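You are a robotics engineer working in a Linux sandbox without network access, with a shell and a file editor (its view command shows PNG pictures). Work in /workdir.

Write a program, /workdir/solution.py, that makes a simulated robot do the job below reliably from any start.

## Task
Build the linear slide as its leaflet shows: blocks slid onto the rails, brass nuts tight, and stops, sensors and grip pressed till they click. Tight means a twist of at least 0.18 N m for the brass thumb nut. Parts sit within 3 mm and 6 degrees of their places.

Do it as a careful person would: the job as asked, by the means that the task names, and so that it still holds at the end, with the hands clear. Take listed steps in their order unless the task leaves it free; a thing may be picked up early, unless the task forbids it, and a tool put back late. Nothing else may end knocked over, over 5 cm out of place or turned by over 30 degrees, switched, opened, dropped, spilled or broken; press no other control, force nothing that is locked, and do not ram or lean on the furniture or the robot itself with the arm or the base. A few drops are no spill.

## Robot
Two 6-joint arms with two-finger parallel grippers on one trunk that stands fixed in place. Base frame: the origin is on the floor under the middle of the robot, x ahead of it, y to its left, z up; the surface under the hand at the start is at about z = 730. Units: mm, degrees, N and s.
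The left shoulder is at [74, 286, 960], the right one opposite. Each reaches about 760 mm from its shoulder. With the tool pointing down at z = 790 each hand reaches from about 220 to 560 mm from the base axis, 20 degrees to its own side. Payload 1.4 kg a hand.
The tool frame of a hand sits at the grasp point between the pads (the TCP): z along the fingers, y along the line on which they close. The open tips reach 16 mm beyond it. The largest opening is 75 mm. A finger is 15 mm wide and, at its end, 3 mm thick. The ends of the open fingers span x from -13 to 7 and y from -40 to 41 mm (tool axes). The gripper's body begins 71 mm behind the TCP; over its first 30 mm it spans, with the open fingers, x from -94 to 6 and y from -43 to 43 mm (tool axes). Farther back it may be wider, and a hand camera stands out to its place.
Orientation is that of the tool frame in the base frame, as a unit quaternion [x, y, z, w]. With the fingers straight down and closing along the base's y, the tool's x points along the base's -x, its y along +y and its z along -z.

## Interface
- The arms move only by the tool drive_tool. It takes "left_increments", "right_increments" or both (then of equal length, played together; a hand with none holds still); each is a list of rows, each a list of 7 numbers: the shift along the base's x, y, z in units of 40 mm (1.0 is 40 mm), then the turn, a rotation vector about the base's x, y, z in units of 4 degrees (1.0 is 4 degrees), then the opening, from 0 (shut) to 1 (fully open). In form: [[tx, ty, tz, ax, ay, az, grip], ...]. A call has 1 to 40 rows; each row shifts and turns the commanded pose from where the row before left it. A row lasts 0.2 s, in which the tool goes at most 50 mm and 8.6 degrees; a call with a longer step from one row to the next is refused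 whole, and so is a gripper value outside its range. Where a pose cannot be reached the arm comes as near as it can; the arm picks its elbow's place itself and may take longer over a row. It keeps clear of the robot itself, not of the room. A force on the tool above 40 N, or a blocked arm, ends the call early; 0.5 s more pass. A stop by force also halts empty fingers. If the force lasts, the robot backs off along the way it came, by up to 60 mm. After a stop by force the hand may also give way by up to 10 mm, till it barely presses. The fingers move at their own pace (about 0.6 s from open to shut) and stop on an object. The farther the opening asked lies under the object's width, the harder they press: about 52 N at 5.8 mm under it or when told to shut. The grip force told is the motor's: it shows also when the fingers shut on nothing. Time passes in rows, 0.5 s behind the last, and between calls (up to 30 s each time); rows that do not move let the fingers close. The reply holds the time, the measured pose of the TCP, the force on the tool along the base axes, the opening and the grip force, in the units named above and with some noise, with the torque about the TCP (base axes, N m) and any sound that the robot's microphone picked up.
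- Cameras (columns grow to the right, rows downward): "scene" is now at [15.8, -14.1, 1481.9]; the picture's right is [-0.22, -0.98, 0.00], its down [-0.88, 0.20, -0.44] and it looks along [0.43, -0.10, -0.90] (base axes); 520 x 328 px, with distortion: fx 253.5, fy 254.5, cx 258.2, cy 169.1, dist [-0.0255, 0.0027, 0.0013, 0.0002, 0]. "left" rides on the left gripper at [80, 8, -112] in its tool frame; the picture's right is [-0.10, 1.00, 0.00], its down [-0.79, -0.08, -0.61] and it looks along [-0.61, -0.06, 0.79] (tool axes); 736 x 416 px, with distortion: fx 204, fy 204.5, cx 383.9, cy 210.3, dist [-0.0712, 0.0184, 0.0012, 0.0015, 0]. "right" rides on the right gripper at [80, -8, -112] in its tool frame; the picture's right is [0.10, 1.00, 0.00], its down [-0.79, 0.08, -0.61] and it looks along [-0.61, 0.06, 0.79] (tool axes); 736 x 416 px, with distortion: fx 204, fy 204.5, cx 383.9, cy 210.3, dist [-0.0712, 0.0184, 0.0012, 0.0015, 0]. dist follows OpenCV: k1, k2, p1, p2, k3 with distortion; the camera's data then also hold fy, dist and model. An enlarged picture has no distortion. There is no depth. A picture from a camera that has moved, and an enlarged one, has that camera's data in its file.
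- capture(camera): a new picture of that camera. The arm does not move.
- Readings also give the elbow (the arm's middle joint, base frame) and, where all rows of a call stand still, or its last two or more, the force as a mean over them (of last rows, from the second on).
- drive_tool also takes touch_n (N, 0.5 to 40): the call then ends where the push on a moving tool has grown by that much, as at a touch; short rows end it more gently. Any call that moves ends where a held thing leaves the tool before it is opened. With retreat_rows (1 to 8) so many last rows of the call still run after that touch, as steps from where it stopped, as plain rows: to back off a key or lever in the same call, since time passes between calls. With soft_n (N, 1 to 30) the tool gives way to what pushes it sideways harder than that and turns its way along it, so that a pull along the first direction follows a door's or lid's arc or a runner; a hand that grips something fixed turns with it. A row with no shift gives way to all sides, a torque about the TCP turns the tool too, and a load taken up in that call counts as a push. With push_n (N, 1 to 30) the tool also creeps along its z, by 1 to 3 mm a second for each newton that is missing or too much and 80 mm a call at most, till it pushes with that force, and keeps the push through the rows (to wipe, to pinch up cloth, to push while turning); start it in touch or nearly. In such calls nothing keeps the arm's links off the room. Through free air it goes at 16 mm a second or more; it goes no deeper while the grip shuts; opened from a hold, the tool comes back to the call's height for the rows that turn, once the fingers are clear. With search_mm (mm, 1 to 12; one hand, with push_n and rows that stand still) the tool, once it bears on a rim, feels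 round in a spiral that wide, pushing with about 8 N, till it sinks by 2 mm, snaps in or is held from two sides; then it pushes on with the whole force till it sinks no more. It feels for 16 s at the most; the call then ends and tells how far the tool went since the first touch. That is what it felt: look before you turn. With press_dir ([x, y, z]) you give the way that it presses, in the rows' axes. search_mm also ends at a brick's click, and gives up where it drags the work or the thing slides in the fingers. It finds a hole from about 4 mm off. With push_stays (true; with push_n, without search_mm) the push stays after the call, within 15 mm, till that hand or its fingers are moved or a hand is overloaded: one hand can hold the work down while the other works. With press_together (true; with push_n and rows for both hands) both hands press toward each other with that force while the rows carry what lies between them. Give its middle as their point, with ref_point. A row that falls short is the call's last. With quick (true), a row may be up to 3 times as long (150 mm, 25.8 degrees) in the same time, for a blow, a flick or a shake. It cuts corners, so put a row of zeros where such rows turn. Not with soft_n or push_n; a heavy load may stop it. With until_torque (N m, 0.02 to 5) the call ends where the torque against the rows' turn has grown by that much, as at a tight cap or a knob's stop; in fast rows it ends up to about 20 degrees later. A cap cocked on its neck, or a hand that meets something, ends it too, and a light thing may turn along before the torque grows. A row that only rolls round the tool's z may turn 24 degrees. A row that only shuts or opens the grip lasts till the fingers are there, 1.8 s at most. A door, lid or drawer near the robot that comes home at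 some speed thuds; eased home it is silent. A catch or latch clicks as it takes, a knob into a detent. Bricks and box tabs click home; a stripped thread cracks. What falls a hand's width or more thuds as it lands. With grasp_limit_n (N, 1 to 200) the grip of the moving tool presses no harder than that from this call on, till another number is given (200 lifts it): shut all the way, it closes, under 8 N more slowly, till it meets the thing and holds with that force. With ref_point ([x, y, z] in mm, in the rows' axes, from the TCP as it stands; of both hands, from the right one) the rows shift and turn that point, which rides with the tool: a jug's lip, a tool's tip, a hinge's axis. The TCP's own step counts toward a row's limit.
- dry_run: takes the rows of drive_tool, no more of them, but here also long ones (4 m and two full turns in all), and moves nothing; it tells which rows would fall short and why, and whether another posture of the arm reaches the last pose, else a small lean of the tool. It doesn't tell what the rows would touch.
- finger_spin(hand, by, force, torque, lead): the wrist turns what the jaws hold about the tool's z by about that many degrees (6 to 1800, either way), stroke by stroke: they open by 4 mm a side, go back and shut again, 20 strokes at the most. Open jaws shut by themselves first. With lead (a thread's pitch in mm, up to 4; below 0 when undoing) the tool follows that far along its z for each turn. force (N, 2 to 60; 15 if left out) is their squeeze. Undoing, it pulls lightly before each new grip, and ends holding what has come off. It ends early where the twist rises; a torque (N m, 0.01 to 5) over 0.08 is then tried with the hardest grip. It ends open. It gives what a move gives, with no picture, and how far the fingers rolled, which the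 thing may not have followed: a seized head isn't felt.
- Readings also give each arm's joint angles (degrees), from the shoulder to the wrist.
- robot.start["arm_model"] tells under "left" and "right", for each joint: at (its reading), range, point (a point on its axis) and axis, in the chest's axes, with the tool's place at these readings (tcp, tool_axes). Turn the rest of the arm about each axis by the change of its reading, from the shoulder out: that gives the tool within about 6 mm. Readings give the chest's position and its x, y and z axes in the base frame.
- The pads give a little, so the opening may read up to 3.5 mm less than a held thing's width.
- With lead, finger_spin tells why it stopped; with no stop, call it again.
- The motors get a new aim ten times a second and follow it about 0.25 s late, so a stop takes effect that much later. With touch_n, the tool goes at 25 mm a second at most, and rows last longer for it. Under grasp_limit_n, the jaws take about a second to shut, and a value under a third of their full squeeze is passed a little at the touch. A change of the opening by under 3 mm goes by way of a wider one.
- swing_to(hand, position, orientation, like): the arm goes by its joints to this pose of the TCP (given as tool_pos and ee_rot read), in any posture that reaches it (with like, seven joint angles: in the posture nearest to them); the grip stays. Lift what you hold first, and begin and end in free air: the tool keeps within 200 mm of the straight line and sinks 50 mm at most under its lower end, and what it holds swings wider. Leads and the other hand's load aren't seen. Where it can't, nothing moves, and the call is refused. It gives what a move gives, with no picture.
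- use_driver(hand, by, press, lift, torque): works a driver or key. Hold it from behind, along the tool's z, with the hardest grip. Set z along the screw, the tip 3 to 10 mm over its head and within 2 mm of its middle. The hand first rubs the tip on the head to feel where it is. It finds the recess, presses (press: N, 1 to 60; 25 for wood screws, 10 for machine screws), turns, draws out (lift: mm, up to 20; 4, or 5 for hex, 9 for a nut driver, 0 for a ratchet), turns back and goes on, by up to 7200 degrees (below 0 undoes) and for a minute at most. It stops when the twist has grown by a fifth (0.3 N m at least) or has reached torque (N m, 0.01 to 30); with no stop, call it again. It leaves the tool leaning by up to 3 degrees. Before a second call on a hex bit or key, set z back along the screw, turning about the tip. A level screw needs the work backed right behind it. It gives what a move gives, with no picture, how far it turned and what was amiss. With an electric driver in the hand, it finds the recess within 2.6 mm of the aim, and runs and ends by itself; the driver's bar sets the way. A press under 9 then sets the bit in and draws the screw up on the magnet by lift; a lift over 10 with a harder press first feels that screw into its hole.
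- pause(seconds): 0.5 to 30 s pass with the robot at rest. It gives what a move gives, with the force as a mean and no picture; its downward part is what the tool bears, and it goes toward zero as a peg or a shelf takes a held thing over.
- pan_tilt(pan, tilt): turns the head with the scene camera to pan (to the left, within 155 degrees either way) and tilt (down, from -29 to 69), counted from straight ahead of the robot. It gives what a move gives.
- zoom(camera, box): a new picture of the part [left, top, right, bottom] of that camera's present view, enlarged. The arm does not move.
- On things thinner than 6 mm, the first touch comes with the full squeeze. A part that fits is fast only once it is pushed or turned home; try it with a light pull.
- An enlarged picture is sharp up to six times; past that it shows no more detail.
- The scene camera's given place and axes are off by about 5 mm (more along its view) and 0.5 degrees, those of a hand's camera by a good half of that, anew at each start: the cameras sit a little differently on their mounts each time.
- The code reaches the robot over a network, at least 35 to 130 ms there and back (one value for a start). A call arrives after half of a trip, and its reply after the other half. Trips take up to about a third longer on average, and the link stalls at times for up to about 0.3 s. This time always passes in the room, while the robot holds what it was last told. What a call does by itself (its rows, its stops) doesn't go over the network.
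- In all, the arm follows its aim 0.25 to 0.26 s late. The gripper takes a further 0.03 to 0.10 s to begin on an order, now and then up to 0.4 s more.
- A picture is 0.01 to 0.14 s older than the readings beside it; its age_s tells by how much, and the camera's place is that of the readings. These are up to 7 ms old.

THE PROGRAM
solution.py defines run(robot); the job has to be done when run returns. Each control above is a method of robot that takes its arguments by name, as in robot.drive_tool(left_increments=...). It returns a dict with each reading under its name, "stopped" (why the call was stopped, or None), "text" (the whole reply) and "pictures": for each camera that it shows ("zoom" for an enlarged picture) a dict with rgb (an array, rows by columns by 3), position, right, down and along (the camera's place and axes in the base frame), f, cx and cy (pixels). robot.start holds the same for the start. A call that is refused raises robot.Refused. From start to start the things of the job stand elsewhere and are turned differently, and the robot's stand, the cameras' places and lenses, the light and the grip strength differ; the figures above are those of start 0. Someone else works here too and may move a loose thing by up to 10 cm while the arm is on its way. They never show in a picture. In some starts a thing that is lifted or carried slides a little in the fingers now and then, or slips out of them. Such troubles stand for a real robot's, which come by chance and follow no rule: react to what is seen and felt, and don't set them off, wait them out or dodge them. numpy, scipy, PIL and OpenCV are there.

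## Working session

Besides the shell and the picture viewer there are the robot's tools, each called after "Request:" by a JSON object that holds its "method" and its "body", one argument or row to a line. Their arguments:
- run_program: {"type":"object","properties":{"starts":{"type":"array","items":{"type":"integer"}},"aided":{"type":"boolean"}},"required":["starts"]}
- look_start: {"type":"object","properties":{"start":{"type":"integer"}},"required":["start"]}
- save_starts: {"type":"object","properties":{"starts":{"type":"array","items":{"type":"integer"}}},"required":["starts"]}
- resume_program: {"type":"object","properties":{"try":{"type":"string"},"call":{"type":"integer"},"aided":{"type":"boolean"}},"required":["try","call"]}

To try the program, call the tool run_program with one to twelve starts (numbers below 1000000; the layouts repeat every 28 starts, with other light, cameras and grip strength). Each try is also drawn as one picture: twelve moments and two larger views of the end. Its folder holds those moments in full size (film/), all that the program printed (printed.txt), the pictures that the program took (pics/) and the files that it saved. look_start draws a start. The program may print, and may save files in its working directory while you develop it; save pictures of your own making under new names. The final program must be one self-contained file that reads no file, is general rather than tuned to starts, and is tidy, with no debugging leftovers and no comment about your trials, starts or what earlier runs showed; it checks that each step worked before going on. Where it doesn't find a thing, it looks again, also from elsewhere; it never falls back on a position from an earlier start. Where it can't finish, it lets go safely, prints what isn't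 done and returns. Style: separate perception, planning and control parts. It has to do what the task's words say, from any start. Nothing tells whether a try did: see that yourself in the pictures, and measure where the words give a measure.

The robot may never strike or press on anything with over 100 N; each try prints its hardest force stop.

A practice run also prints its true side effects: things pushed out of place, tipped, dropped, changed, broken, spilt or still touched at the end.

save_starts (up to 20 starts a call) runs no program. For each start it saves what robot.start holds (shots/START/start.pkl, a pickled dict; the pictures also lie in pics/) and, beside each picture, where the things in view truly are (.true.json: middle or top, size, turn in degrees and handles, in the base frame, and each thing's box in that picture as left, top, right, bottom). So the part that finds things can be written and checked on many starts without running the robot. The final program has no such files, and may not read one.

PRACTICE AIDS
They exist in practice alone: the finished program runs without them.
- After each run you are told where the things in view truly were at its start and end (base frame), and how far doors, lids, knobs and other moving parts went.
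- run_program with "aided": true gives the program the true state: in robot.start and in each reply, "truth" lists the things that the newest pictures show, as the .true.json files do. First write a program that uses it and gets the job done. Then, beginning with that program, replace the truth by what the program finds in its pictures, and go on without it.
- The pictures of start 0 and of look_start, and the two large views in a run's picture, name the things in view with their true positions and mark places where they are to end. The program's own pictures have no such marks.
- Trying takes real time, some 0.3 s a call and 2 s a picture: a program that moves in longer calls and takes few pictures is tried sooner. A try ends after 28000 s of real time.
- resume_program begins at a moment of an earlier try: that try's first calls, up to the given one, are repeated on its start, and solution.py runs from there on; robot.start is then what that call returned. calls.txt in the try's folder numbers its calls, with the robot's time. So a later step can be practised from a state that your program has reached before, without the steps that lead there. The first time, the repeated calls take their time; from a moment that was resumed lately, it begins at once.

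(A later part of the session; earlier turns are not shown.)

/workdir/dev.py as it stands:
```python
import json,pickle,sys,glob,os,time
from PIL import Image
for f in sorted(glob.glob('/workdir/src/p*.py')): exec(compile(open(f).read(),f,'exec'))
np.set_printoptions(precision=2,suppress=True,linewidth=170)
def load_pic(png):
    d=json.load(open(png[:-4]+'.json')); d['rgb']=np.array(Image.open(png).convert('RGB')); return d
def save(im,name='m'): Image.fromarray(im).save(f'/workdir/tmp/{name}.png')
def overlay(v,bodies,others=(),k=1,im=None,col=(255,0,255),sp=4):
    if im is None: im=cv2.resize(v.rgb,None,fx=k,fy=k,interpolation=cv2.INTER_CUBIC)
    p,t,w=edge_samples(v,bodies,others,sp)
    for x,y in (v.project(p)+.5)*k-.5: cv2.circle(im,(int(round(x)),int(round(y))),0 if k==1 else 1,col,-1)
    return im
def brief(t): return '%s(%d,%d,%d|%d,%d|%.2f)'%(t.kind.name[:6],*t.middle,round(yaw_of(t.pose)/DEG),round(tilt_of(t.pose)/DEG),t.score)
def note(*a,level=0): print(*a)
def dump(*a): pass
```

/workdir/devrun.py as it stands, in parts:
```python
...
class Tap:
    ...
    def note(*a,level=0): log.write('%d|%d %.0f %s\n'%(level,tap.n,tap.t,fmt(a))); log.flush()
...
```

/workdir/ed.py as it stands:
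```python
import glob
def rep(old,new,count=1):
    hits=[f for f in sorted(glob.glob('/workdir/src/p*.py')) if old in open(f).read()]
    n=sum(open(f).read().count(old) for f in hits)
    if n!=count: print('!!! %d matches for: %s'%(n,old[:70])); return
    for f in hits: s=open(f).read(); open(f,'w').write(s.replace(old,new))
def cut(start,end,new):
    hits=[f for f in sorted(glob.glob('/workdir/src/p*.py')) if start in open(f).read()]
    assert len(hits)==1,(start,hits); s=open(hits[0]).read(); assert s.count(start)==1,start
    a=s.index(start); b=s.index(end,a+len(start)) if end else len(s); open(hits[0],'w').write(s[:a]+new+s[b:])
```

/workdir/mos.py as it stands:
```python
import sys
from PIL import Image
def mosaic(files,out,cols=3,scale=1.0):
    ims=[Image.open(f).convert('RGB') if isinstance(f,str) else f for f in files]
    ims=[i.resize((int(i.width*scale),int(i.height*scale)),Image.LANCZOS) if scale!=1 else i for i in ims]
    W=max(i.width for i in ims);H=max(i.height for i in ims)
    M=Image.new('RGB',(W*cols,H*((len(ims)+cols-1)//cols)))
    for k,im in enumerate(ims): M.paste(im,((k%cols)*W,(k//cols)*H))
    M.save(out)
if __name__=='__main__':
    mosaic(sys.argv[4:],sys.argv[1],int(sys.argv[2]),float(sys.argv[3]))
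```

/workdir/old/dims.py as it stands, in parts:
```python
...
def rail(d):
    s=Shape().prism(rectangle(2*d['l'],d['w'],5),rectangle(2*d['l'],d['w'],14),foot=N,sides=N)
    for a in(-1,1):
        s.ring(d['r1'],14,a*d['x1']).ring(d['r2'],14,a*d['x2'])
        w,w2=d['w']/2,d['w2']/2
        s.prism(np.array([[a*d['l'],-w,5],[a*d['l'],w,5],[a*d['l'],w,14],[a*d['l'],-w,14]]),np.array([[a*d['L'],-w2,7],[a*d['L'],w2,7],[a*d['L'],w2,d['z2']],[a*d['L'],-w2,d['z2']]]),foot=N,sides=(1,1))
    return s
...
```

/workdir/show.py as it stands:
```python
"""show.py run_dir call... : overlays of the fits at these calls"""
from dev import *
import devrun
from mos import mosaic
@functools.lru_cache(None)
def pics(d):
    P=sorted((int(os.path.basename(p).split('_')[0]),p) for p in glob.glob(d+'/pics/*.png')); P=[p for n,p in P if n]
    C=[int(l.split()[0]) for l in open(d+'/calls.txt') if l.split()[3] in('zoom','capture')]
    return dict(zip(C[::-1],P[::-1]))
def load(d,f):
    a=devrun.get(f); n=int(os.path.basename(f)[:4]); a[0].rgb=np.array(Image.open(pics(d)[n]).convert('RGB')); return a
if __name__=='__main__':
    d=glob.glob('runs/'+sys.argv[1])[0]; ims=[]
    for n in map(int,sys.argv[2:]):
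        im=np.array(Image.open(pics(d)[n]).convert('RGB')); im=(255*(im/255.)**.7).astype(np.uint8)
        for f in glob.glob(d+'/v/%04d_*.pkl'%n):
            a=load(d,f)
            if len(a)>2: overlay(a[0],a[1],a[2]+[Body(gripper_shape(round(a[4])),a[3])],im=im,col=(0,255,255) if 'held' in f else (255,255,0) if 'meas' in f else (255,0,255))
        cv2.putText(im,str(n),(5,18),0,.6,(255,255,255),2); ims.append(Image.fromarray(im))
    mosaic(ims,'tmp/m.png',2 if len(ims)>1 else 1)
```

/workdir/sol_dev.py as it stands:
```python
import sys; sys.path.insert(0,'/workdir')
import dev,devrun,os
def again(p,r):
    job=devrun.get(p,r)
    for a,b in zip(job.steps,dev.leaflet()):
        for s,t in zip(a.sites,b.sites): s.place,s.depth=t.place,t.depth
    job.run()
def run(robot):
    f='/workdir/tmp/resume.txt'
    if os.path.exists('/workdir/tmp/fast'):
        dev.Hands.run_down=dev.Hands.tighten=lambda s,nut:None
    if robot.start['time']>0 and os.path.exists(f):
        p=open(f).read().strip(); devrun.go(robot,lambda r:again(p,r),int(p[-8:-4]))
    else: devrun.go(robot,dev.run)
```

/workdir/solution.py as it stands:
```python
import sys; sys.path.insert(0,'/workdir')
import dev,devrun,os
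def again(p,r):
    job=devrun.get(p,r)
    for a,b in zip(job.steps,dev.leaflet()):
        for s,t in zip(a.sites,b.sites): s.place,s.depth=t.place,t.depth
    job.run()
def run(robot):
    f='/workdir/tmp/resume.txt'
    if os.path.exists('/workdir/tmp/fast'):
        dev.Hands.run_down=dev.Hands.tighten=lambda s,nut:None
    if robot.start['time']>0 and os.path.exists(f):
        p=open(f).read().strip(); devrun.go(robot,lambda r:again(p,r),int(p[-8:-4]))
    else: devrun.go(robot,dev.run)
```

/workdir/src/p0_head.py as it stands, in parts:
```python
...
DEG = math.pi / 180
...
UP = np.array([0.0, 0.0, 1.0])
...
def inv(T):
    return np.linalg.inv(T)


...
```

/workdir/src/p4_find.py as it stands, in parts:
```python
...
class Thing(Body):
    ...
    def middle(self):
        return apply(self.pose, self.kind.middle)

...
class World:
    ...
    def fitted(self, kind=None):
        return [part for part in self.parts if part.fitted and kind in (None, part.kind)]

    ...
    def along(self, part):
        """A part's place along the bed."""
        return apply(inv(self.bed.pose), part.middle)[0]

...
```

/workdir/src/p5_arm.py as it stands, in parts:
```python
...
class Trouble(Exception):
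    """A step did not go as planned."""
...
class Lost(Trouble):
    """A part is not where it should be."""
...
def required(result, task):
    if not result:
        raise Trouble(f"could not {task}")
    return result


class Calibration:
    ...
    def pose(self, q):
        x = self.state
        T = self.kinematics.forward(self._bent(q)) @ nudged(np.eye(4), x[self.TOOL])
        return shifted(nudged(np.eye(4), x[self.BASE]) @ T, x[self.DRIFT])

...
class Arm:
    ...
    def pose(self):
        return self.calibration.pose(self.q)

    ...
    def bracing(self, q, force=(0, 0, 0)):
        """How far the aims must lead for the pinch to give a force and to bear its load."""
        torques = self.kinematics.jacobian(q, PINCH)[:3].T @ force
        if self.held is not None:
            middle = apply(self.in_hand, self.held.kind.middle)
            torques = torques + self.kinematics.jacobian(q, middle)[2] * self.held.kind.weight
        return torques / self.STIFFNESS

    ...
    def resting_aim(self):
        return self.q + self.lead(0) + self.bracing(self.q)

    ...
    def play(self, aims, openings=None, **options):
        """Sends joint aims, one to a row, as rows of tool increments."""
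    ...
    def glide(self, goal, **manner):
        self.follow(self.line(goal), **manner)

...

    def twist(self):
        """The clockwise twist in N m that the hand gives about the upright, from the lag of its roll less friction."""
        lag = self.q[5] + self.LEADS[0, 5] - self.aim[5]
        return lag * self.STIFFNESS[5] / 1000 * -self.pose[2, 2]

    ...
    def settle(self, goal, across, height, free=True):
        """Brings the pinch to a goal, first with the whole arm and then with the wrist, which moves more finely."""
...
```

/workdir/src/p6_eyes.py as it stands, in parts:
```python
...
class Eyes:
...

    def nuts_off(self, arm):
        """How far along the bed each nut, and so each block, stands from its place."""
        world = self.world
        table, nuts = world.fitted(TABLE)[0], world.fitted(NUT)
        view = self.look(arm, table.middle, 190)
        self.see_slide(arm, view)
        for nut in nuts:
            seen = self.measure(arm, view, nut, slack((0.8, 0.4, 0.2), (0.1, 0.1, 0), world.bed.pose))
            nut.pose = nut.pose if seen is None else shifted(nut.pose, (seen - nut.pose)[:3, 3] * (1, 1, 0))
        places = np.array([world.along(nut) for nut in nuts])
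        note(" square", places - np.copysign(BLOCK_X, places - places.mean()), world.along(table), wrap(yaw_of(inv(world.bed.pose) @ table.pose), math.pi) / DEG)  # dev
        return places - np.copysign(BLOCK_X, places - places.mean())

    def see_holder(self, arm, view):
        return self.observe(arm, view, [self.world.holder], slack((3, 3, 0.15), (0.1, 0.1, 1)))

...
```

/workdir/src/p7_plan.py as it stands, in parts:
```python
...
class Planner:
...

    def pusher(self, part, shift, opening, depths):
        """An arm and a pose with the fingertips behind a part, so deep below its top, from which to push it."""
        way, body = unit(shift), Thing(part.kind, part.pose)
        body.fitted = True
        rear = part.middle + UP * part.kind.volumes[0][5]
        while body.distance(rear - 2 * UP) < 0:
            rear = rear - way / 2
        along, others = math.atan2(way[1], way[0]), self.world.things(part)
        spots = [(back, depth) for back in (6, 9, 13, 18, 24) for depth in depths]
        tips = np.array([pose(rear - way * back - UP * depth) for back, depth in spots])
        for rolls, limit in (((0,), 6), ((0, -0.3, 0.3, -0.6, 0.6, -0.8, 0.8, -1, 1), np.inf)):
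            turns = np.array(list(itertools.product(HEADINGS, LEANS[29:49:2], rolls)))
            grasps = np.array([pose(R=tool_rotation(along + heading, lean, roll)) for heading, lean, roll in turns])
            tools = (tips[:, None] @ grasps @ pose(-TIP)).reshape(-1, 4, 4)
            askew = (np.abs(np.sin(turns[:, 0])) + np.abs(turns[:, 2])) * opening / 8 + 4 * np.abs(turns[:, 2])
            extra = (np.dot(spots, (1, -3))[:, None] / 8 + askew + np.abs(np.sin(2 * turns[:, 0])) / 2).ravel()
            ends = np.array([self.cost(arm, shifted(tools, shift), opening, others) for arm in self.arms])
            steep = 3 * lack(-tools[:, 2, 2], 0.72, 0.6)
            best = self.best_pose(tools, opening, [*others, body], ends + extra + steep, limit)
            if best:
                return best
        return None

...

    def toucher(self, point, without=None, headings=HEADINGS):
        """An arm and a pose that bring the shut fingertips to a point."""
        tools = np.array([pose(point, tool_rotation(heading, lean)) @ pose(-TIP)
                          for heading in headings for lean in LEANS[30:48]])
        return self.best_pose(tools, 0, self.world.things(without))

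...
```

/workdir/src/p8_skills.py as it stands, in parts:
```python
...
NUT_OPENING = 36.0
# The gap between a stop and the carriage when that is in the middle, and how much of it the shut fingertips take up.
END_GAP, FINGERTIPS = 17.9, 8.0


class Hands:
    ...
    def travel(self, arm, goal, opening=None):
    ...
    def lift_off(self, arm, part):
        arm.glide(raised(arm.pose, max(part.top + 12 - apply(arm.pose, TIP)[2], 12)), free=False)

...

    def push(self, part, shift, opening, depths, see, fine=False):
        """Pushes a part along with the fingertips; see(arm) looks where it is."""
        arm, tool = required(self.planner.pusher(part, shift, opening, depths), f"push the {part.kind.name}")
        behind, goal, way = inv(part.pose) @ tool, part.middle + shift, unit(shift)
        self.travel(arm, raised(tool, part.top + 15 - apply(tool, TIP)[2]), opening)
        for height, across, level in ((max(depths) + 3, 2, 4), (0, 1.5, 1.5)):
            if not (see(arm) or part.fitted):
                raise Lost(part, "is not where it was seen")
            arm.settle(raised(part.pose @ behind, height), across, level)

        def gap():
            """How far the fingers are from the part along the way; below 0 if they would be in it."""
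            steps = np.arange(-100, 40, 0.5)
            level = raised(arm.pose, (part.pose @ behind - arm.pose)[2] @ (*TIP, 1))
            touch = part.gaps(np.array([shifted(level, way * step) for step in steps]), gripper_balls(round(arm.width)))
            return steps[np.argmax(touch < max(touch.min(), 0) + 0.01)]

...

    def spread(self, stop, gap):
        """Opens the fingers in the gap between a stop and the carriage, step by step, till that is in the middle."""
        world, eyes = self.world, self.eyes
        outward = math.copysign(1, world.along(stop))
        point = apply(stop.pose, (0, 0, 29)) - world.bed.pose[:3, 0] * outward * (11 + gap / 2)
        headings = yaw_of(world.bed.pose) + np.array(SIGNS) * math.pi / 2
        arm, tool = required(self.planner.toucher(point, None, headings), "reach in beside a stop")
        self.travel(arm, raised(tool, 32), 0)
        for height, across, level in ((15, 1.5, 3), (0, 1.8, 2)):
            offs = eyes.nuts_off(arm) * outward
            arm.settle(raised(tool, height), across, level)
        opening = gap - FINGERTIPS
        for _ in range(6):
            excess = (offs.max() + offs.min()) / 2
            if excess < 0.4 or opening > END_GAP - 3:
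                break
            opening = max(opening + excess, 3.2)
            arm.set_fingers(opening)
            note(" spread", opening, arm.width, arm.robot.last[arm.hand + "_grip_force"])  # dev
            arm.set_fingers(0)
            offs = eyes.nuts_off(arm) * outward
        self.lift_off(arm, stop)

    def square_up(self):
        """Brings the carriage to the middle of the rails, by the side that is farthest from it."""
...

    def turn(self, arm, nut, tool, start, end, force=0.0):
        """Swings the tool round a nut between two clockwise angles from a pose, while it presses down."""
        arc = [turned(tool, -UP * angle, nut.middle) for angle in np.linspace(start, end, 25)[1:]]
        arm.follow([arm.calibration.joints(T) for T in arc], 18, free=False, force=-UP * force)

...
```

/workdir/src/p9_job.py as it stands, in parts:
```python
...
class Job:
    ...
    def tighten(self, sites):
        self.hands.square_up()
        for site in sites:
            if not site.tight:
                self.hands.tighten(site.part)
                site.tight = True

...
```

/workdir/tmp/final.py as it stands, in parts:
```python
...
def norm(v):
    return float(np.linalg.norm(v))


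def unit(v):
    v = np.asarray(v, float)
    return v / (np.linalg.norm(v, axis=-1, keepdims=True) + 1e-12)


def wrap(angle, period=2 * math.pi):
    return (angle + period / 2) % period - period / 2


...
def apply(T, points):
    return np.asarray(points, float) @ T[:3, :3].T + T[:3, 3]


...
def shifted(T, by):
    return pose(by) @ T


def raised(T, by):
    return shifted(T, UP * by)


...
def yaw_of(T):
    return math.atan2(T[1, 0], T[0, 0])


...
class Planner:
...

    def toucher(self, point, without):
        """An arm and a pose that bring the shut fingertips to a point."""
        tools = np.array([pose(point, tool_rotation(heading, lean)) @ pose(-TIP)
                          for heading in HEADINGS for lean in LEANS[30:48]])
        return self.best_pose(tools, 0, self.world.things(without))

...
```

Request:
{"method": "resume_program", "body": {
  "try": "024_start6",
  "call": 1153
}}

```text
start 6: the program ran to its end; ended at 2760 s after 875 calls; force stops 0; side effects: none; picture: runs/025_start6/film.png
truly, at the start (base frame, mm): slide bed middle [555.0, 78.0, 742.0], turned -90.0 degrees; slide rail middle [430.0, 133.0, 737.0], turned -85.0 degrees; slide rail middle [341.0, 188.0, 737.0], turned 82.0 degrees; runner block middle [560.0, -227.0, 751.0], turned 77.0 degrees; runner block middle [631.0, -262.0, 751.0], turned 63.0 degrees; runner block middle [427.0, -267.0, 751.0], turned -87.0 degrees; runner block middle [406.0, -116.0, 751.0], turned -129.0 degrees; slide table middle [648.0, 365.0, 748.0], turned 83.0 degrees; white scale bar middle [520.0, 371.0, 737.0], turned 104.0 degrees; brass thumb nut middle [379.0, 14.0, 737.0], turned -66.0 degrees; red end stop middle [626.0, -161.0, 749.0], turned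 53.0 degrees; brass thumb nut middle [325.0, 44.0, 737.0], turned -160.0 degrees; red end stop middle [339.0, -307.0, 749.0], turned -5.0 degrees; brass thumb nut middle [430.0, -17.0, 737.0], turned 179.0 degrees; red end stop middle [725.0, -165.0, 749.0], turned 14.0 degrees; brass thumb nut middle [341.0, -181.0, 737.0], turned -60.0 degrees
truly, at the end (base frame, mm): slide bed middle [555.0, 78.0, 742.0], turned -90.0 degrees; slide rail middle [591.0, 77.0, 751.0], turned -90.0 degrees; slide rail middle [519.0, 78.0, 751.0], turned 90.0 degrees; runner block middle [519.0, 117.0, 767.0], turned -89.0 degrees; runner block middle [591.0, 58.0, 767.0], turned 90.0 degrees; runner block middle [520.0, 59.0, 767.0], turned -90.0 degrees; slide table middle [555.0, 87.0, 786.0], turned 90.0 degrees; white scale bar middle [520.0, 371.0, 737.0], turned 104.0 degrees; brass thumb nut middle [519.0, 117.0, 783.0], turned 10.0 degrees; red end stop middle [591.0, -9.0, 755.0], turned 68.0 degrees; brass thumb nut middle [591.0, 58.0, 784.0], turned -60.0 degrees; red end stop middle [519.0, 164.0, 755.0], turned 10.0 degrees; brass thumb nut middle [520.0, 59.0, 783.0], turned -94.0 degrees; red end stop middle [519.0, -8.0, 755.0], turned 59.0 degrees; brass thumb nut middle [591.0, 114.0, 783.0], turned 16.0 degrees; red end stop middle [591.0, 164.0, 755.0], turned 179.0 degrees
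Stopped: could not bring the carriage to the middle
Not done: nuts, grip, sensors, scale bar
calls 2028 sim 2760 real 812
```

```bash
cd /workdir; ./L 025_start6 0 1260 'square|spread|TROUBLE|STOPPED|HEARD|settle|pushed' | head -70
```

```text
1154 0 square [4.05 6.88 6.7 5.9] 5.5 -0.95
1157 1911 square [3.98 6.97 6.9 5.8] 5.5 -0.95
1159 1914 settle [-0.84 0.98 -2.2] 2
1160 1914 square [3.92 6.87 6.8 5.6] 5.5 -1.04
1162 1917 settle [-0.73 0.93 -1.7] 2
1163 1919 HEARD pop
1163 1919 spread 8.41 7.90 0.10
1165 1920 square [-12.45 -9.65 -10.4 -10.4] -10.9 -0.76
1167 1922 square [-13.01 -10.06 -10.4 -10.7] -11.2 -0.71
1171 1927 settle [-0.5 -1.8 0.44] 1
1173 1928 settle [-0.47 0.79 -0.9] 1
1174 1930 pushed [-0.97 -11.4 0.] tip z 6.63
1178 1932 square [-12.48 -9.36 -10.5 -10.3] -11.0 -0.73
1182 1936 settle [-0.94 -1.26 -0.5] 1
1186 1940 settle [0.23 -0.16 -0.8] 3
1187 1942 pushed [-0.63 -11.21 0.] tip z 10.70
1191 1944 square [-12.54 -9.5 -10.68 -10.4] -11.1 -0.68
1195 1948 settle [-1.18 -0.54 -2.6] 1
1198 1950 settle [-0.29 -0.13 -0.0] 2
1199 1952 pushed [-0.75 -11.19 0.] tip z 7.44
1203 1955 square [-12.4 -9.31 -10.49 -10.2] -10.9 -0.70
1207 1959 settle [0.34 -0.8 1.19] 1
1210 1961 settle [-0.79 -0.33 0.1] 2
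1211 1963 pushed [-0.61 -11.35 0.] tip z 9.87
1214 1965 TROUBLE could not bring the carriage to the middle
1216 1967 square [-12.26 -9.32 -9.6 -10.1] -10.8 -0.62
1221 1974 settle [-1.44 1.34 -2.5] 2
1224 1977 settle [-0.39 0.17 -1.2] 2
1225 1978 pushed [-0.87 -11.97 0.] tip z 6.55
1229 1981 square [-11.7 -9.44 -9.41 -11.4] -11.0 -0.67
1233 1985 settle [-1.59 1.05 -0.9] 1
1235 1986 settle [0.51 0.27 -0.3] 1
1236 1988 pushed [-0.45 -11.97 0.] tip z 7.31
1240 1990 square [-11.45 -9.4 -9.39 -11.4] -11.0 -0.65
1244 1994 settle [-0.9 1.49 -1.78] 1
1247 1997 settle [0.71 0.49 0.9] 2
1248 1998 pushed [-0.28 -11.98 0.] tip z 5.22
1252 2001 square [-11.45 -9.34 -9.4 -11.4] -11.0 -0.65
1256 2005 settle [-0.02 0.16 -0.9] 1
```

```bash
cd /workdir && export OMP_NUM_THREADS=1 && python show.py 025_start6 1160 1165 1172 1178; grep -E '^[012]\|(116[1-5]|117[3-5]) ' runs/025_start6/log.txt | cut -c1-220; grep -E '^ *116[2-4] ' runs/025_start6/calls.txt | cut -c1-400
```

```text
2|1161 1916    > left joints allow a turn about the tool's z of: [150.0, -80.0] / stops so far: 1
1|1161 1916 follow l run [ 0.    1.27  1.4  -2.41 -0.06 -0.22] miss [ 0.1   0.18  0.06  0.02  0.02 -0.  ] lead [-0.02  1.41  0.95 -1.13 -0.59 -0.73] q [-32.67  65.21 -37.28 -61.29  18.21  30.98] 12.00 True None
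2|1162 1917    > left joints allow a turn about the tool's z of: [150.0, -80.0] / stops so far: 1
1|1162 1917 follow l run [ 0.    0.15  0.34 -0.18  0.    0.  ] miss [ 0.03  0.05  0.24 -0.09 -0.08 -0.01] lead [-0.02  1.45  0.96 -1.13  0.14 -0.  ] q [-32.7   65.31 -37.18 -61.39  18.28  30.99] 12.00 True None
0|1162 1917  settle [-0.73  0.93 -1.79] 2
2|1163 1919    > left joints allow a turn about the tool's z of: [150.0, -80.0] / heard: pop / stops so far: 1
0|1163 1919 HEARD  pop
0|1163 1919  spread 8.41 7.90 0.10
2|1164 1920    > left joints allow a turn about the tool's z of: [150.0, -80.0] / stops so far: 1
0|1165 1920   see bed 7 0.92 341 [-0.47 -2.32  0.27] [-0.06  0.02 -0.12] chi 7
0|1165 1920   see table 1 0.84 199 [-0.46 16.45 -0.07] [-0.02 -0.01  0.3 ] chi 32
0|1165 1920   measure nut 0.97 141 [-0.79  1.08 -0.38] [-0.02  0.01 -0.  ]
0|1165 1920   measure nut 0.91 62 [ 0.15 -0.77  0.07] [-0.  0.  0.]
0|1165 1920   measure nut 0.96 14 [ 0.1 -0.5 -0. ] [-0.  0.  0.]
0|1165 1920   measure nut 0.90 141 [ 0.59 -0.98 -0.  ] [-0.01  0.01  0.  ]
0|1165 1920  square [-12.45  -9.65 -10.42 -10.4 ] -10.90 -0.76
2|1173 1928    > left joints allow a turn about the tool's z of: [140.0, -90.0] / stops so far: 1
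1|1173 1928 follow l run [-0.13  0.72  0.98 -1.77 -0.19  0.  ] miss [ 0.04  0.13 -0.1   0.11  0.09  0.04] lead [-0.36  1.45  0.89 -1.06 -0.64 -0.02] q [-19.93  49.61 -15.68 -50.6    4.99  22.21] 12.00 True None
0|1173 1928  settle [-0.47  0.79 -0.91] 1
2|1174 1930    > left joints allow a turn about the tool's z of: [150.0, -90.0] / stops so far: 1
1|1174 1930 follow l run [-1.91  1.59 -2.8   1.56  0.54  1.88] miss [-0.67  0.01 -0.07 -0.84 -1.69  0.46] lead [-0.35  1.49 -1.14  0.79  0.87  0.68] q [-21.18  51.19 -18.41 -48.21   7.22  23.62] 8.00 False None
0|1174 1930  shove [  0.58 -11.7    1.37]
0|1174 1930  pushed [ -0.97 -11.4    0.  ] tip z 6.63
2|1175 1931    > left joints allow a turn about the tool's z of: [140.0, -90.0] / stops so far: 1
1|1175 1931 follow l run [ 0.68 -1.02  0.48  0.47 -0.15 -0.67] miss [-0.01 -0.13 -0.02 -0.14  0.05  0.08] lead [ 0.3  -1.98  0.86  0.79 -0.62 -0.72] q [-20.5   50.3  -17.91 -47.6    7.02  22.87] 12.00 False None
1162 1917.3 s drive_tool
1163 1918.6 s drive_tool
1164 1920.0 s drive_tool
```

View /workdir/tmp/m.png

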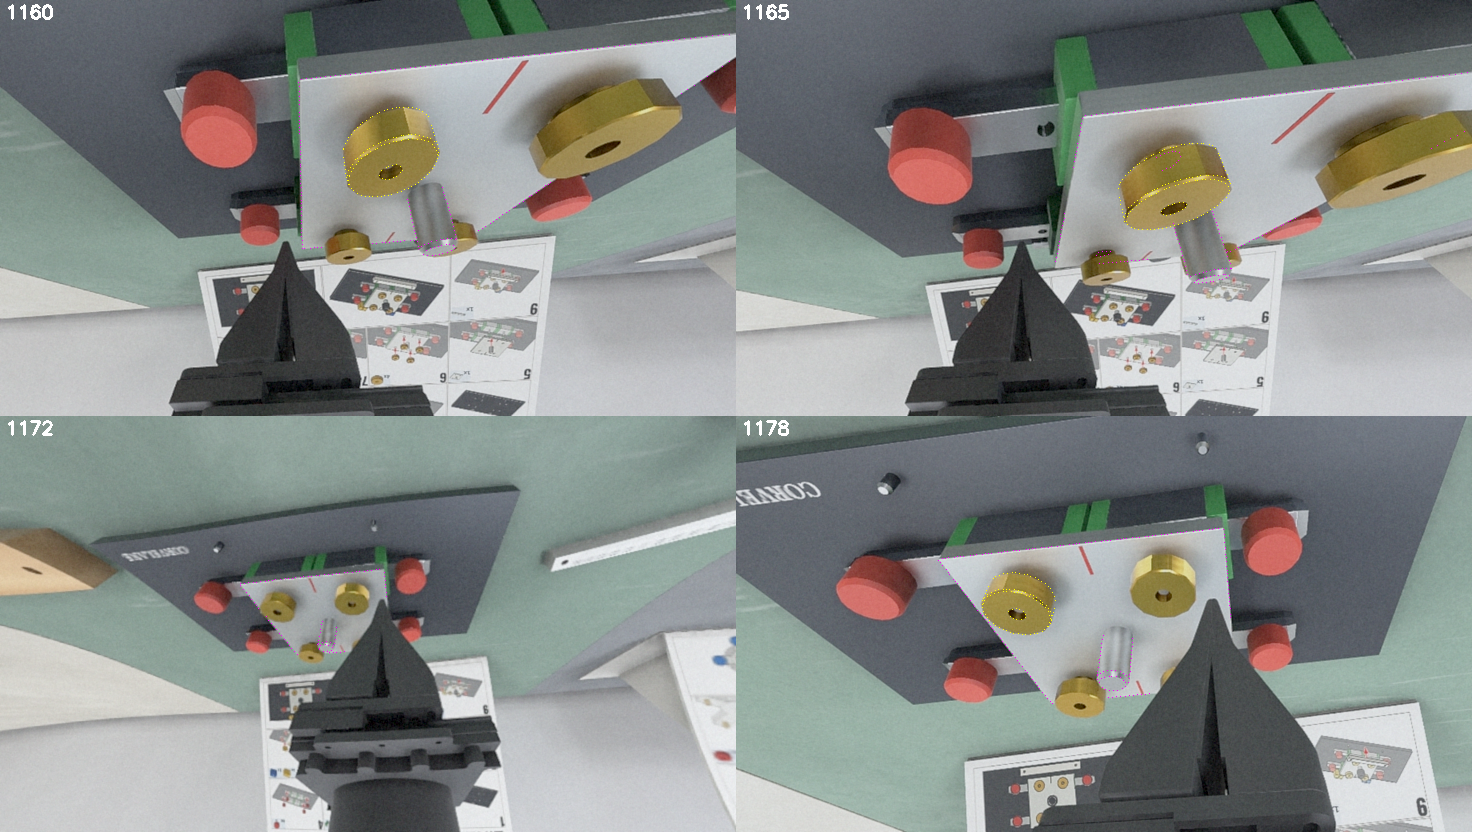

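```bash
cd /workdir && cat > tmp/e.py <<'E'
from ed import *
rep("""    def toucher(self, point, without=None, headings=HEADINGS):""","""    def toucher(self, point, without):""")
rep("for heading in headings for lean in LEANS[30:48]","for heading in HEADINGS for lean in LEANS[30:48]")
rep("""# The gap between a stop and the carriage when that is in the middle, and how much of it the shut fingertips take up.
END_GAP, FINGERTIPS = 17.9, 8.0
""","")
cut("    def push(self, part, shift","        def gap():",'''    def get_behind(self, part, shift, opening, depths, see):
        """Lowers the fingertips behind a part that is to be pushed; gives the arm and its pose in the part's frame."""
        arm, tool = required(self.planner.pusher(part, shift, opening, depths), f"push the {part.kind.name}")
        behind = inv(part.pose) @ tool
        self.travel(arm, raised(tool, part.top + 15 - apply(tool, TIP)[2]), opening)
        for height, across, level in ((max(depths) + 3, 2, 4), (0, 1.5, 1.5)):
            if not (see(arm) or part.fitted):
                raise Lost(part, "is not where it was seen")
            arm.settle(raised(part.pose @ behind, height), across, level)
        return arm, behind

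    def push(self, part, shift, opening, depths, see, fine=False):
        """Pushes a light part along with the fingertips; see(arm) looks where it is."""
        goal, way = part.middle + shift, unit(shift)
        arm, behind = self.get_behind(part, shift, opening, depths, see)

''')
cut("    def spread(self, stop, gap):","    def turn(self, arm, nut",'''    def jog_carriage(self, shift):
        """Moves the heavy carriage to the middle by short pushes on the table's edge, each as hard as is needed."""
        table, way, eyes = self.world.fitted(TABLE)[0], unit(shift), self.eyes
        arm, _ = self.get_behind(table, shift, 0, (7,), lambda looker: norm(eyes.way_to_middle(looker)))
        arm.glide(shifted(arm.pose, way * 6), free=False)
        rest, force, left = arm.resting_aim(), 4.0, eyes.way_to_middle(arm) @ way
        for _ in range(60):
            if left < 0.4 or force > 14:
                break
            gone = arm.jog(rest, way, force)
            if gone > 0.15:
                left = eyes.way_to_middle(arm) @ way
            note(" jog", force, gone, left, apply(arm.pose, TIP)[2] - table.pose[2, 3])  # dev
            force += 0.4 if gone < min(left / 3, 1.5) + 0.1 else -0.3 if gone > left else 0.1
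        arm.glide(shifted(arm.pose, 6 * UP - 6 * way), free=False)
        self.lift_off(arm, table)

    def centre_carriage(self):
        for attempt in range(5):
            shift = self.eyes.way_to_middle(self.working)
            if norm(shift) < 0.8 + attempt / 10:
                return
            self.jog_carriage(shift)
        raise Trouble("could not bring the carriage to the middle")

''')
rep("self.hands.square_up()","self.hands.centre_carriage()",2)
rep('''    def nuts_off(self, arm):
        """How far along the bed each nut, and so each block, stands from its place."""''','''    def way_to_middle(self, arm):
        """The shift of the carriage that brings its nuts, and so its blocks, nearest to their places."""''')
cut("        note(\" square\", places","    def see_holder",'''        offs = places - np.copysign(BLOCK_X, places - places.mean())
        note(" square", offs, world.along(table), wrap(yaw_of(inv(world.bed.pose) @ table.pose), math.pi) / DEG)  # dev
        return world.bed.pose[:3, 0] * -(offs.max() + offs.min()) / 2

''')
rep('''    def twist(self):''','''    def jog(self, rest, way, force):
        """A short push from a resting aim, too brief for what gives way to run on; tells how far the tips went."""
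        before = apply(self.pose, TIP)
        with contextlib.suppress(Stopped):
            self.play([rest + self.bracing(self.q, way * newtons) for newtons in (force, force - 3)])
        return (apply(self.pose, TIP) - before) @ way

    def twist(self):''')
E
PYTHONPATH=. python tmp/e.py; cat > tmp/hook.py <<'E'
def hook(job):
    h=job.hands
    h.centre_carriage()
    import dev
    orig=dev.Eyes.way_to_middle
    for d in (4,-2,1.5,0):
        dev.note('TARGET',d)
        dev.Eyes.way_to_middle=lambda s,arm:orig(s,arm)+s.world.bed.pose[:3,0]*d
        h.centre_carriage()
E
python - <<'E'
s=open('sol_dev.py').read()
s=s.replace("    job.run()\n","    if os.path.exists('/workdir/tmp/hook.py'):\n        g={}; exec(open('/workdir/tmp/hook.py').read(),g); return g['hook'](job)\n    job.run()\n")
open('sol_dev.py','w').write(s); open('solution.py','w').write(s)
E
```

```text
(no output)
```

Request:
{"method": "resume_program", "body": {
  "try": "024_start6",
  "call": 1153
}}

```text
start 6: the program ran to its end; ended at 2092 s after 253 calls; force stops 0; side effects: none; picture: runs/026_start6/film.png
truly, at the start (base frame, mm): slide bed middle [555.0, 78.0, 742.0], turned -90.0 degrees; slide rail middle [430.0, 133.0, 737.0], turned -85.0 degrees; slide rail middle [341.0, 188.0, 737.0], turned 82.0 degrees; runner block middle [560.0, -227.0, 751.0], turned 77.0 degrees; runner block middle [631.0, -262.0, 751.0], turned 63.0 degrees; runner block middle [427.0, -267.0, 751.0], turned -87.0 degrees; runner block middle [406.0, -116.0, 751.0], turned -129.0 degrees; slide table middle [648.0, 365.0, 748.0], turned 83.0 degrees; white scale bar middle [520.0, 371.0, 737.0], turned 104.0 degrees; brass thumb nut middle [379.0, 14.0,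 737.0], turned -66.0 degrees; red end stop middle [626.0, -161.0, 749.0], turned 53.0 degrees; brass thumb nut middle [325.0, 44.0, 737.0], turned -160.0 degrees; red end stop middle [339.0, -307.0, 749.0], turned -5.0 degrees; brass thumb nut middle [430.0, -17.0, 737.0], turned 179.0 degrees; red end stop middle [725.0, -165.0, 749.0], turned 14.0 degrees; brass thumb nut middle [341.0, -181.0, 737.0], turned -60.0 degrees
truly, at the end (base frame, mm): slide bed middle [555.0, 78.0, 742.0], turned -90.0 degrees; slide rail middle [591.0, 78.0, 751.0], turned -90.0 degrees; slide rail middle [519.0, 78.0, 751.0], turned 90.0 degrees; runner block middle [520.0, 108.0, 767.0], turned -90.0 degrees; runner block middle [591.0, 47.0, 767.0], turned 90.0 degrees; runner block middle [519.0, 50.0, 767.0], turned -91.0 degrees; slide table middle [556.0, 78.0, 786.0], turned 88.0 degrees; white scale bar middle [520.0, 371.0, 737.0], turned 104.0 degrees; brass thumb nut middle [520.0, 108.0, 783.0], turned 8.0 degrees; red end stop middle [591.0, -8.0, 755.0], turned 69.0 degrees; brass thumb nut middle [591.0, 47.0, 784.0], turned -53.0 degrees; red end stop middle [519.0, 164.0, 755.0], turned 10.0 degrees; brass thumb nut middle [519.0, 50.0, 783.0], turned -95.0 degrees; red end stop middle [519.0, -8.0, 755.0], turned 59.0 degrees; brass thumb nut middle [591.0, 104.0, 783.0], turned 15.0 degrees; red end stop middle [591.0, 164.0, 755.0], turned 179.0 degrees
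calls 1406 sim 2092 real 329
```

```bash
cd /workdir; ./L 026_start6 0 1460 'jog|TARGET|TROUBLE|STOPPED|HEARD|settle' | awk '$3=="jog"{printf "%s:%s/%s/%.0f ",$4,$5,$6,$7; next} $3!="settle"{print "\n"$0} $3=="settle"{printf "|"}' | sed 's/0:/:/g'; ./L 026_start6 0 1460 square | awk 'NR%8==1'
```

```text
||4.0:0.87/5.4/-5 4.4:0.43/5.5/-5 4.8:0.47/5.4/-5 5.2:0.44/5.2/-5 5.6:0.25/5.1/-5 6.0:0.29/4.9/-5 6.4:0.47/4.9/-5 6.8:0.69/4.7/-5 7.2:0.75/4.5/-5 7.6:0.60/3.9/-5 8.0:0.87/3.4/-5 8.4:3.40/0.5/-5 8.1:0.65/0.3/-5 
1191 1934 TARGET 4
||4.0:0.55/4.1/-0 4.4:0.43/4.0/-0 4.8:0.38/4.0/-0 5.2:0.40/4.0/-0 5.6:0.16/3.9/-0 6.0:0.66/3.6/-0 6.4:0.38/3.3/-0 6.8:0.22/3.0/-0 7.2:2.75/0.8/-0 6.9:0.06/0.8/-1 7.3:0.19/0.4/-0 7.7:1.94/-1.2/-0 ||4.0:0.40/1.8/-2 4.4:0.36/1.7/-2 4.8:0.27/1.7/-2 5.2:0.37/1.5/-2 5.6:0.37/1.4/-2 6.0:0.44/1.2/-2 6.4:0.49/1.0/-2 6.5:0.38/0.8/-2 6.6:0.34/0.6/-2 6.7:0.49/0.1/-2 
1262 1986 TARGET -2
||4.0:1.03/6.2/-3 4.4:1.39/6.0/-2 4.8:0.25/5.9/-1 5.2:0.20/5.7/-0 5.6:0.62/5.8/-0 6.0:0.53/5.7/-0 6.4:0.40/5.5/-0 6.8:0.47/5.4/-0 7.2:0.46/5.1/-0 7.6:0.61/4.8/-0 8.0:0.80/4.3/-0 8.4:1.13/3.2/-1 8.8:0.62/2.8/-1 9.2:4.27/-1.3/-1 ||4.0:2.31/1.6/3 3.7:-0.08/1.6/3 4.1:0.44/1.6/5 4.5:0.41/1.6/5 4.9:0.07/1.6/4 5.3:0.28/1.5/4 5.7:0.09/1.5/4 6.1:0.51/1.3/5 6.5:0.15/1.3/4 6.9:0.48/0.9/5 7.0:0.25/0.8/5 7.4:0.73/0.2/5 
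1339 2043 TARGET 1.50
||4.0:1.34/3.7/4 4.4:0.06/3.7/4 4.8:0.41/3.6/4 5.2:0.19/3.6/4 5.6:0.10/3.6/4 6.0:0.82/3.3/4 6.4:0.32/3.2/4 6.8:0.26/2.9/4 7.2:0.24/2.8/4 7.6:2.57/0.3/4 
1372 2068 TARGET 0
||4.0:1.06/1.8/-3 4.1:0.15/1.8/-3 4.5:0.36/1.7/-3 4.9:0.41/1.5/-3 5.3:0.47/1.5/-3 5.7:0.51/1.3/-3 6.1:0.45/1.0/-3 6.2:0.29/0.8/-3 6.6:0.26/0.8/-3 7.0:0.49/0.5/-3 7.1:0.26/0.3/-3 1154 0 square [4.04 6.88 6.7 5.9] 5.5 -0.96
1172 1922 square [3.49 6.35 6.8 5.3] 5.2 -1.28
1188 1931 square [-1.56 1.87 2.1 -0.0] 0.3 -1.95
1207 1946 square [-2.4 2.21 1.78 -0.0] -0.0 -1.86
1224 1956 square [3.55 6.66 6.9 5.8] 5.4 -1.20
1247 1976 square [3.87 6.89 7.2 5.6] 5.7 -1.63
1263 1986 square [2.22 6.15 6.4 3.9] 4.2 -1.86
1283 2001 square [1.81 5.37 5.8 3.4] 3.8 -2.09
1299 2010 square [-0.89 2.18 2.6 0.7] 1.0 -1.81
1323 2032 square [-5.52 -1.68 -1.8 -3.2] -3.4 -1.49
1343 2046 square [-4.09 -0.08 -0.0 -1.8] -1.9 -1.65
1365 2063 square [-3.47 0.49 0.3 -1.1] -1.2 -1.65
1383 2077 square [-0.03 3.17 3.8 1.7] 1.9 -1.86
1399 2086 square [-1.16 2.34 2.7 0.4] 0.8 -2.12
```

```bash
cd /workdir && cat > tmp/e.py <<'E'
from ed import *
rep("""    def pusher(self, part, shift, opening, depths):""","""    def pusher(self, part, shift, opening, depths, aside=0.0):""")
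rep("rear = part.middle + UP * part.kind.volumes[0][5]","rear = part.middle + aside + UP * part.kind.volumes[0][5]")
rep("def get_behind(self, part, shift, opening, depths, see):","def get_behind(self, part, shift, opening, depths, see, aside=0.0):")
rep("self.planner.pusher(part, shift, opening, depths), f\"push","self.planner.pusher(part, shift, opening, depths, aside), f\"push")
cut("    def jog_carriage(self, shift):","    def turn(self, arm, nut",'''    def jog_carriage(self, side, sign, alone):
        """Moves a side of the heavy carriage by short pushes on the table's edge, each as hard as is needed.

        It ends when that side alone, or else the carriage as a whole, is in the middle.
        """
        table, eyes = self.world.fitted(TABLE)[0], self.eyes
        way, aside = self.world.bed.pose[:3, 0] * sign, self.world.bed.pose[:3, 1] * SIGNS[side] * 22

        def distance_left(looker):
            offs = eyes.nuts_off(looker)[side if alone else ...]
            return -sign * (offs.max() + offs.min()) / 2

        arm, _ = self.get_behind(table, way * 4, 0, (9,), distance_left, aside)
        arm.glide(shifted(arm.pose, way * 6), free=False)
        rest, force, left = arm.resting_aim(), 5.5, distance_left(arm)
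        for _ in range(50):
            if left < 0.3 or force > 15:
                break
            gone = arm.jog(rest, way, force)
            if gone > 0.15:
                left = distance_left(arm)
            note(" jog", force, gone, left, apply(arm.pose, TIP)[2] - table.pose[2, 3])  # dev
            force += 0.5 if gone < min(left / 3, 1.5) + 0.15 else -0.3 if gone > left else 0.15
        arm.glide(shifted(arm.pose, 6 * UP - 3 * way), free=False)
        self.lift_off(arm, table)

    def centre_carriage(self):
        """Brings the carriage to the middle of the rails. Pushing the side that is farther off also squares it."""
        for allowed in (1.4, 1.5, 1.6, 1.8, 2.0, 2.3, 2.6):
            offs = self.eyes.nuts_off(self.working)
            worst = np.unravel_index(np.abs(offs).argmax(), offs.shape)
            if abs(offs[worst]) < allowed:
                return
            self.jog_carriage(worst[0], -np.sign(offs[worst]), abs(offs.max() + offs.min()) < 1.2)
        raise Trouble("could not bring the carriage to the middle")

''')
rep('''    def way_to_middle(self, arm):
        """The shift of the carriage that brings its nuts, and so its blocks, nearest to their places."""''','''    def nuts_off(self, arm):
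        """How far along the bed each nut, and so each block, stands from its place; a row for each rail."""''')
cut("        places = np.array([world.along(nut) for nut in nuts])","    def see_holder",'''        places = apply(inv(world.bed.pose), [nut.middle for nut in nuts])
        offs = np.sort(places[np.argsort(places[:, 1]), 0].reshape(2, 2)) - (-BLOCK_X, BLOCK_X)
        note(" square", offs.ravel(), world.along(table), wrap(yaw_of(inv(world.bed.pose) @ table.pose), math.pi) / DEG)  # dev
        return offs

''')
rep("(force, force - 3)","(force, force - 5)")
E
PYTHONPATH=. python tmp/e.py; cat > tmp/hook.py <<'E'
def hook(job):
    h=job.hands
    h.centre_carriage()
    import dev
    orig=dev.Eyes.nuts_off
    for d in (4,-2,-13,0):
        dev.note('TARGET',d)
        dev.Eyes.nuts_off=lambda s,arm:orig(s,arm)-d
        h.centre_carriage()
E
grep -n "^def apply" -A4 src/p0_head.py
```

```text
80:def apply(T, points):
81-    return np.asarray(points, float) @ T[:3, :3].T + T[:3, 3]
82-
83-
84:def apply_all(poses, points):
85-    return np.asarray(points, float) @ poses[:, :3, :3].transpose(0, 2, 1) + poses[:, None, :3, 3]
86-
87-
88-def shifted(T, by):
```

Request:
{"method": "resume_program", "body": {
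  "try": "024_start6",
  "call": 1153
}}

```text
start 6: the program ran to its end; ended at 2578 s after 792 calls; force stops 0; side effects: none; picture: runs/027_start6/film.png
truly, at the start (base frame, mm): slide bed middle [555.0, 78.0, 742.0], turned -90.0 degrees; slide rail middle [430.0, 133.0, 737.0], turned -85.0 degrees; slide rail middle [341.0, 188.0, 737.0], turned 82.0 degrees; runner block middle [560.0, -227.0, 751.0], turned 77.0 degrees; runner block middle [631.0, -262.0, 751.0], turned 63.0 degrees; runner block middle [427.0, -267.0, 751.0], turned -87.0 degrees; runner block middle [406.0, -116.0, 751.0], turned -129.0 degrees; slide table middle [648.0, 365.0, 748.0], turned 83.0 degrees; white scale bar middle [520.0, 371.0, 737.0], turned 104.0 degrees; brass thumb nut middle [379.0, 14.0, 737.0], turned -66.0 degrees; red end stop middle [626.0, -161.0, 749.0], turned 53.0 degrees; brass thumb nut middle [325.0, 44.0, 737.0], turned -160.0 degrees; red end stop middle [339.0, -307.0, 749.0], turned -5.0 degrees; brass thumb nut middle [430.0, -17.0, 737.0], turned 179.0 degrees; red end stop middle [725.0, -165.0, 749.0], turned 14.0 degrees; brass thumb nut middle [341.0, -181.0, 737.0], turned -60.0 degrees
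truly, at the end (base frame, mm): slide bed middle [555.0, 78.0, 742.0], turned -90.0 degrees; slide rail middle [591.0, 78.0, 751.0], turned -90.0 degrees; slide rail middle [519.0, 78.0, 751.0], turned 90.0 degrees; runner block middle [519.0, 108.0, 767.0], turned -89.0 degrees; runner block middle [591.0, 49.0, 767.0], turned 91.0 degrees; runner block middle [520.0, 49.0, 767.0], turned -90.0 degrees; runner block middle [591.0, 105.0, 767.0], turned -89.0 degrees; slide table middle [556.0, 78.0, 786.0], turned 90.0 degrees; white scale bar middle [520.0, 371.0, 737.0], turned 104.0 degrees; brass thumb nut middle [519.0, 108.0, 783.0], turned 10.0 degrees; red end stop middle [591.0, -8.0, 755.0], turned 69.0 degrees; brass thumb nut middle [591.0, 49.0, 784.0], turned -53.0 degrees; red end stop middle [519.0, 164.0, 755.0], turned 11.0 degrees; brass thumb nut middle [520.0, 49.0, 783.0], turned -94.0 degrees; red end stop middle [519.0, -8.0, 755.0], turned 59.0 degrees; brass thumb nut middle [591.0, 105.0, 783.0], turned 16.0 degrees
calls 1945 sim 2578 real 1170
```

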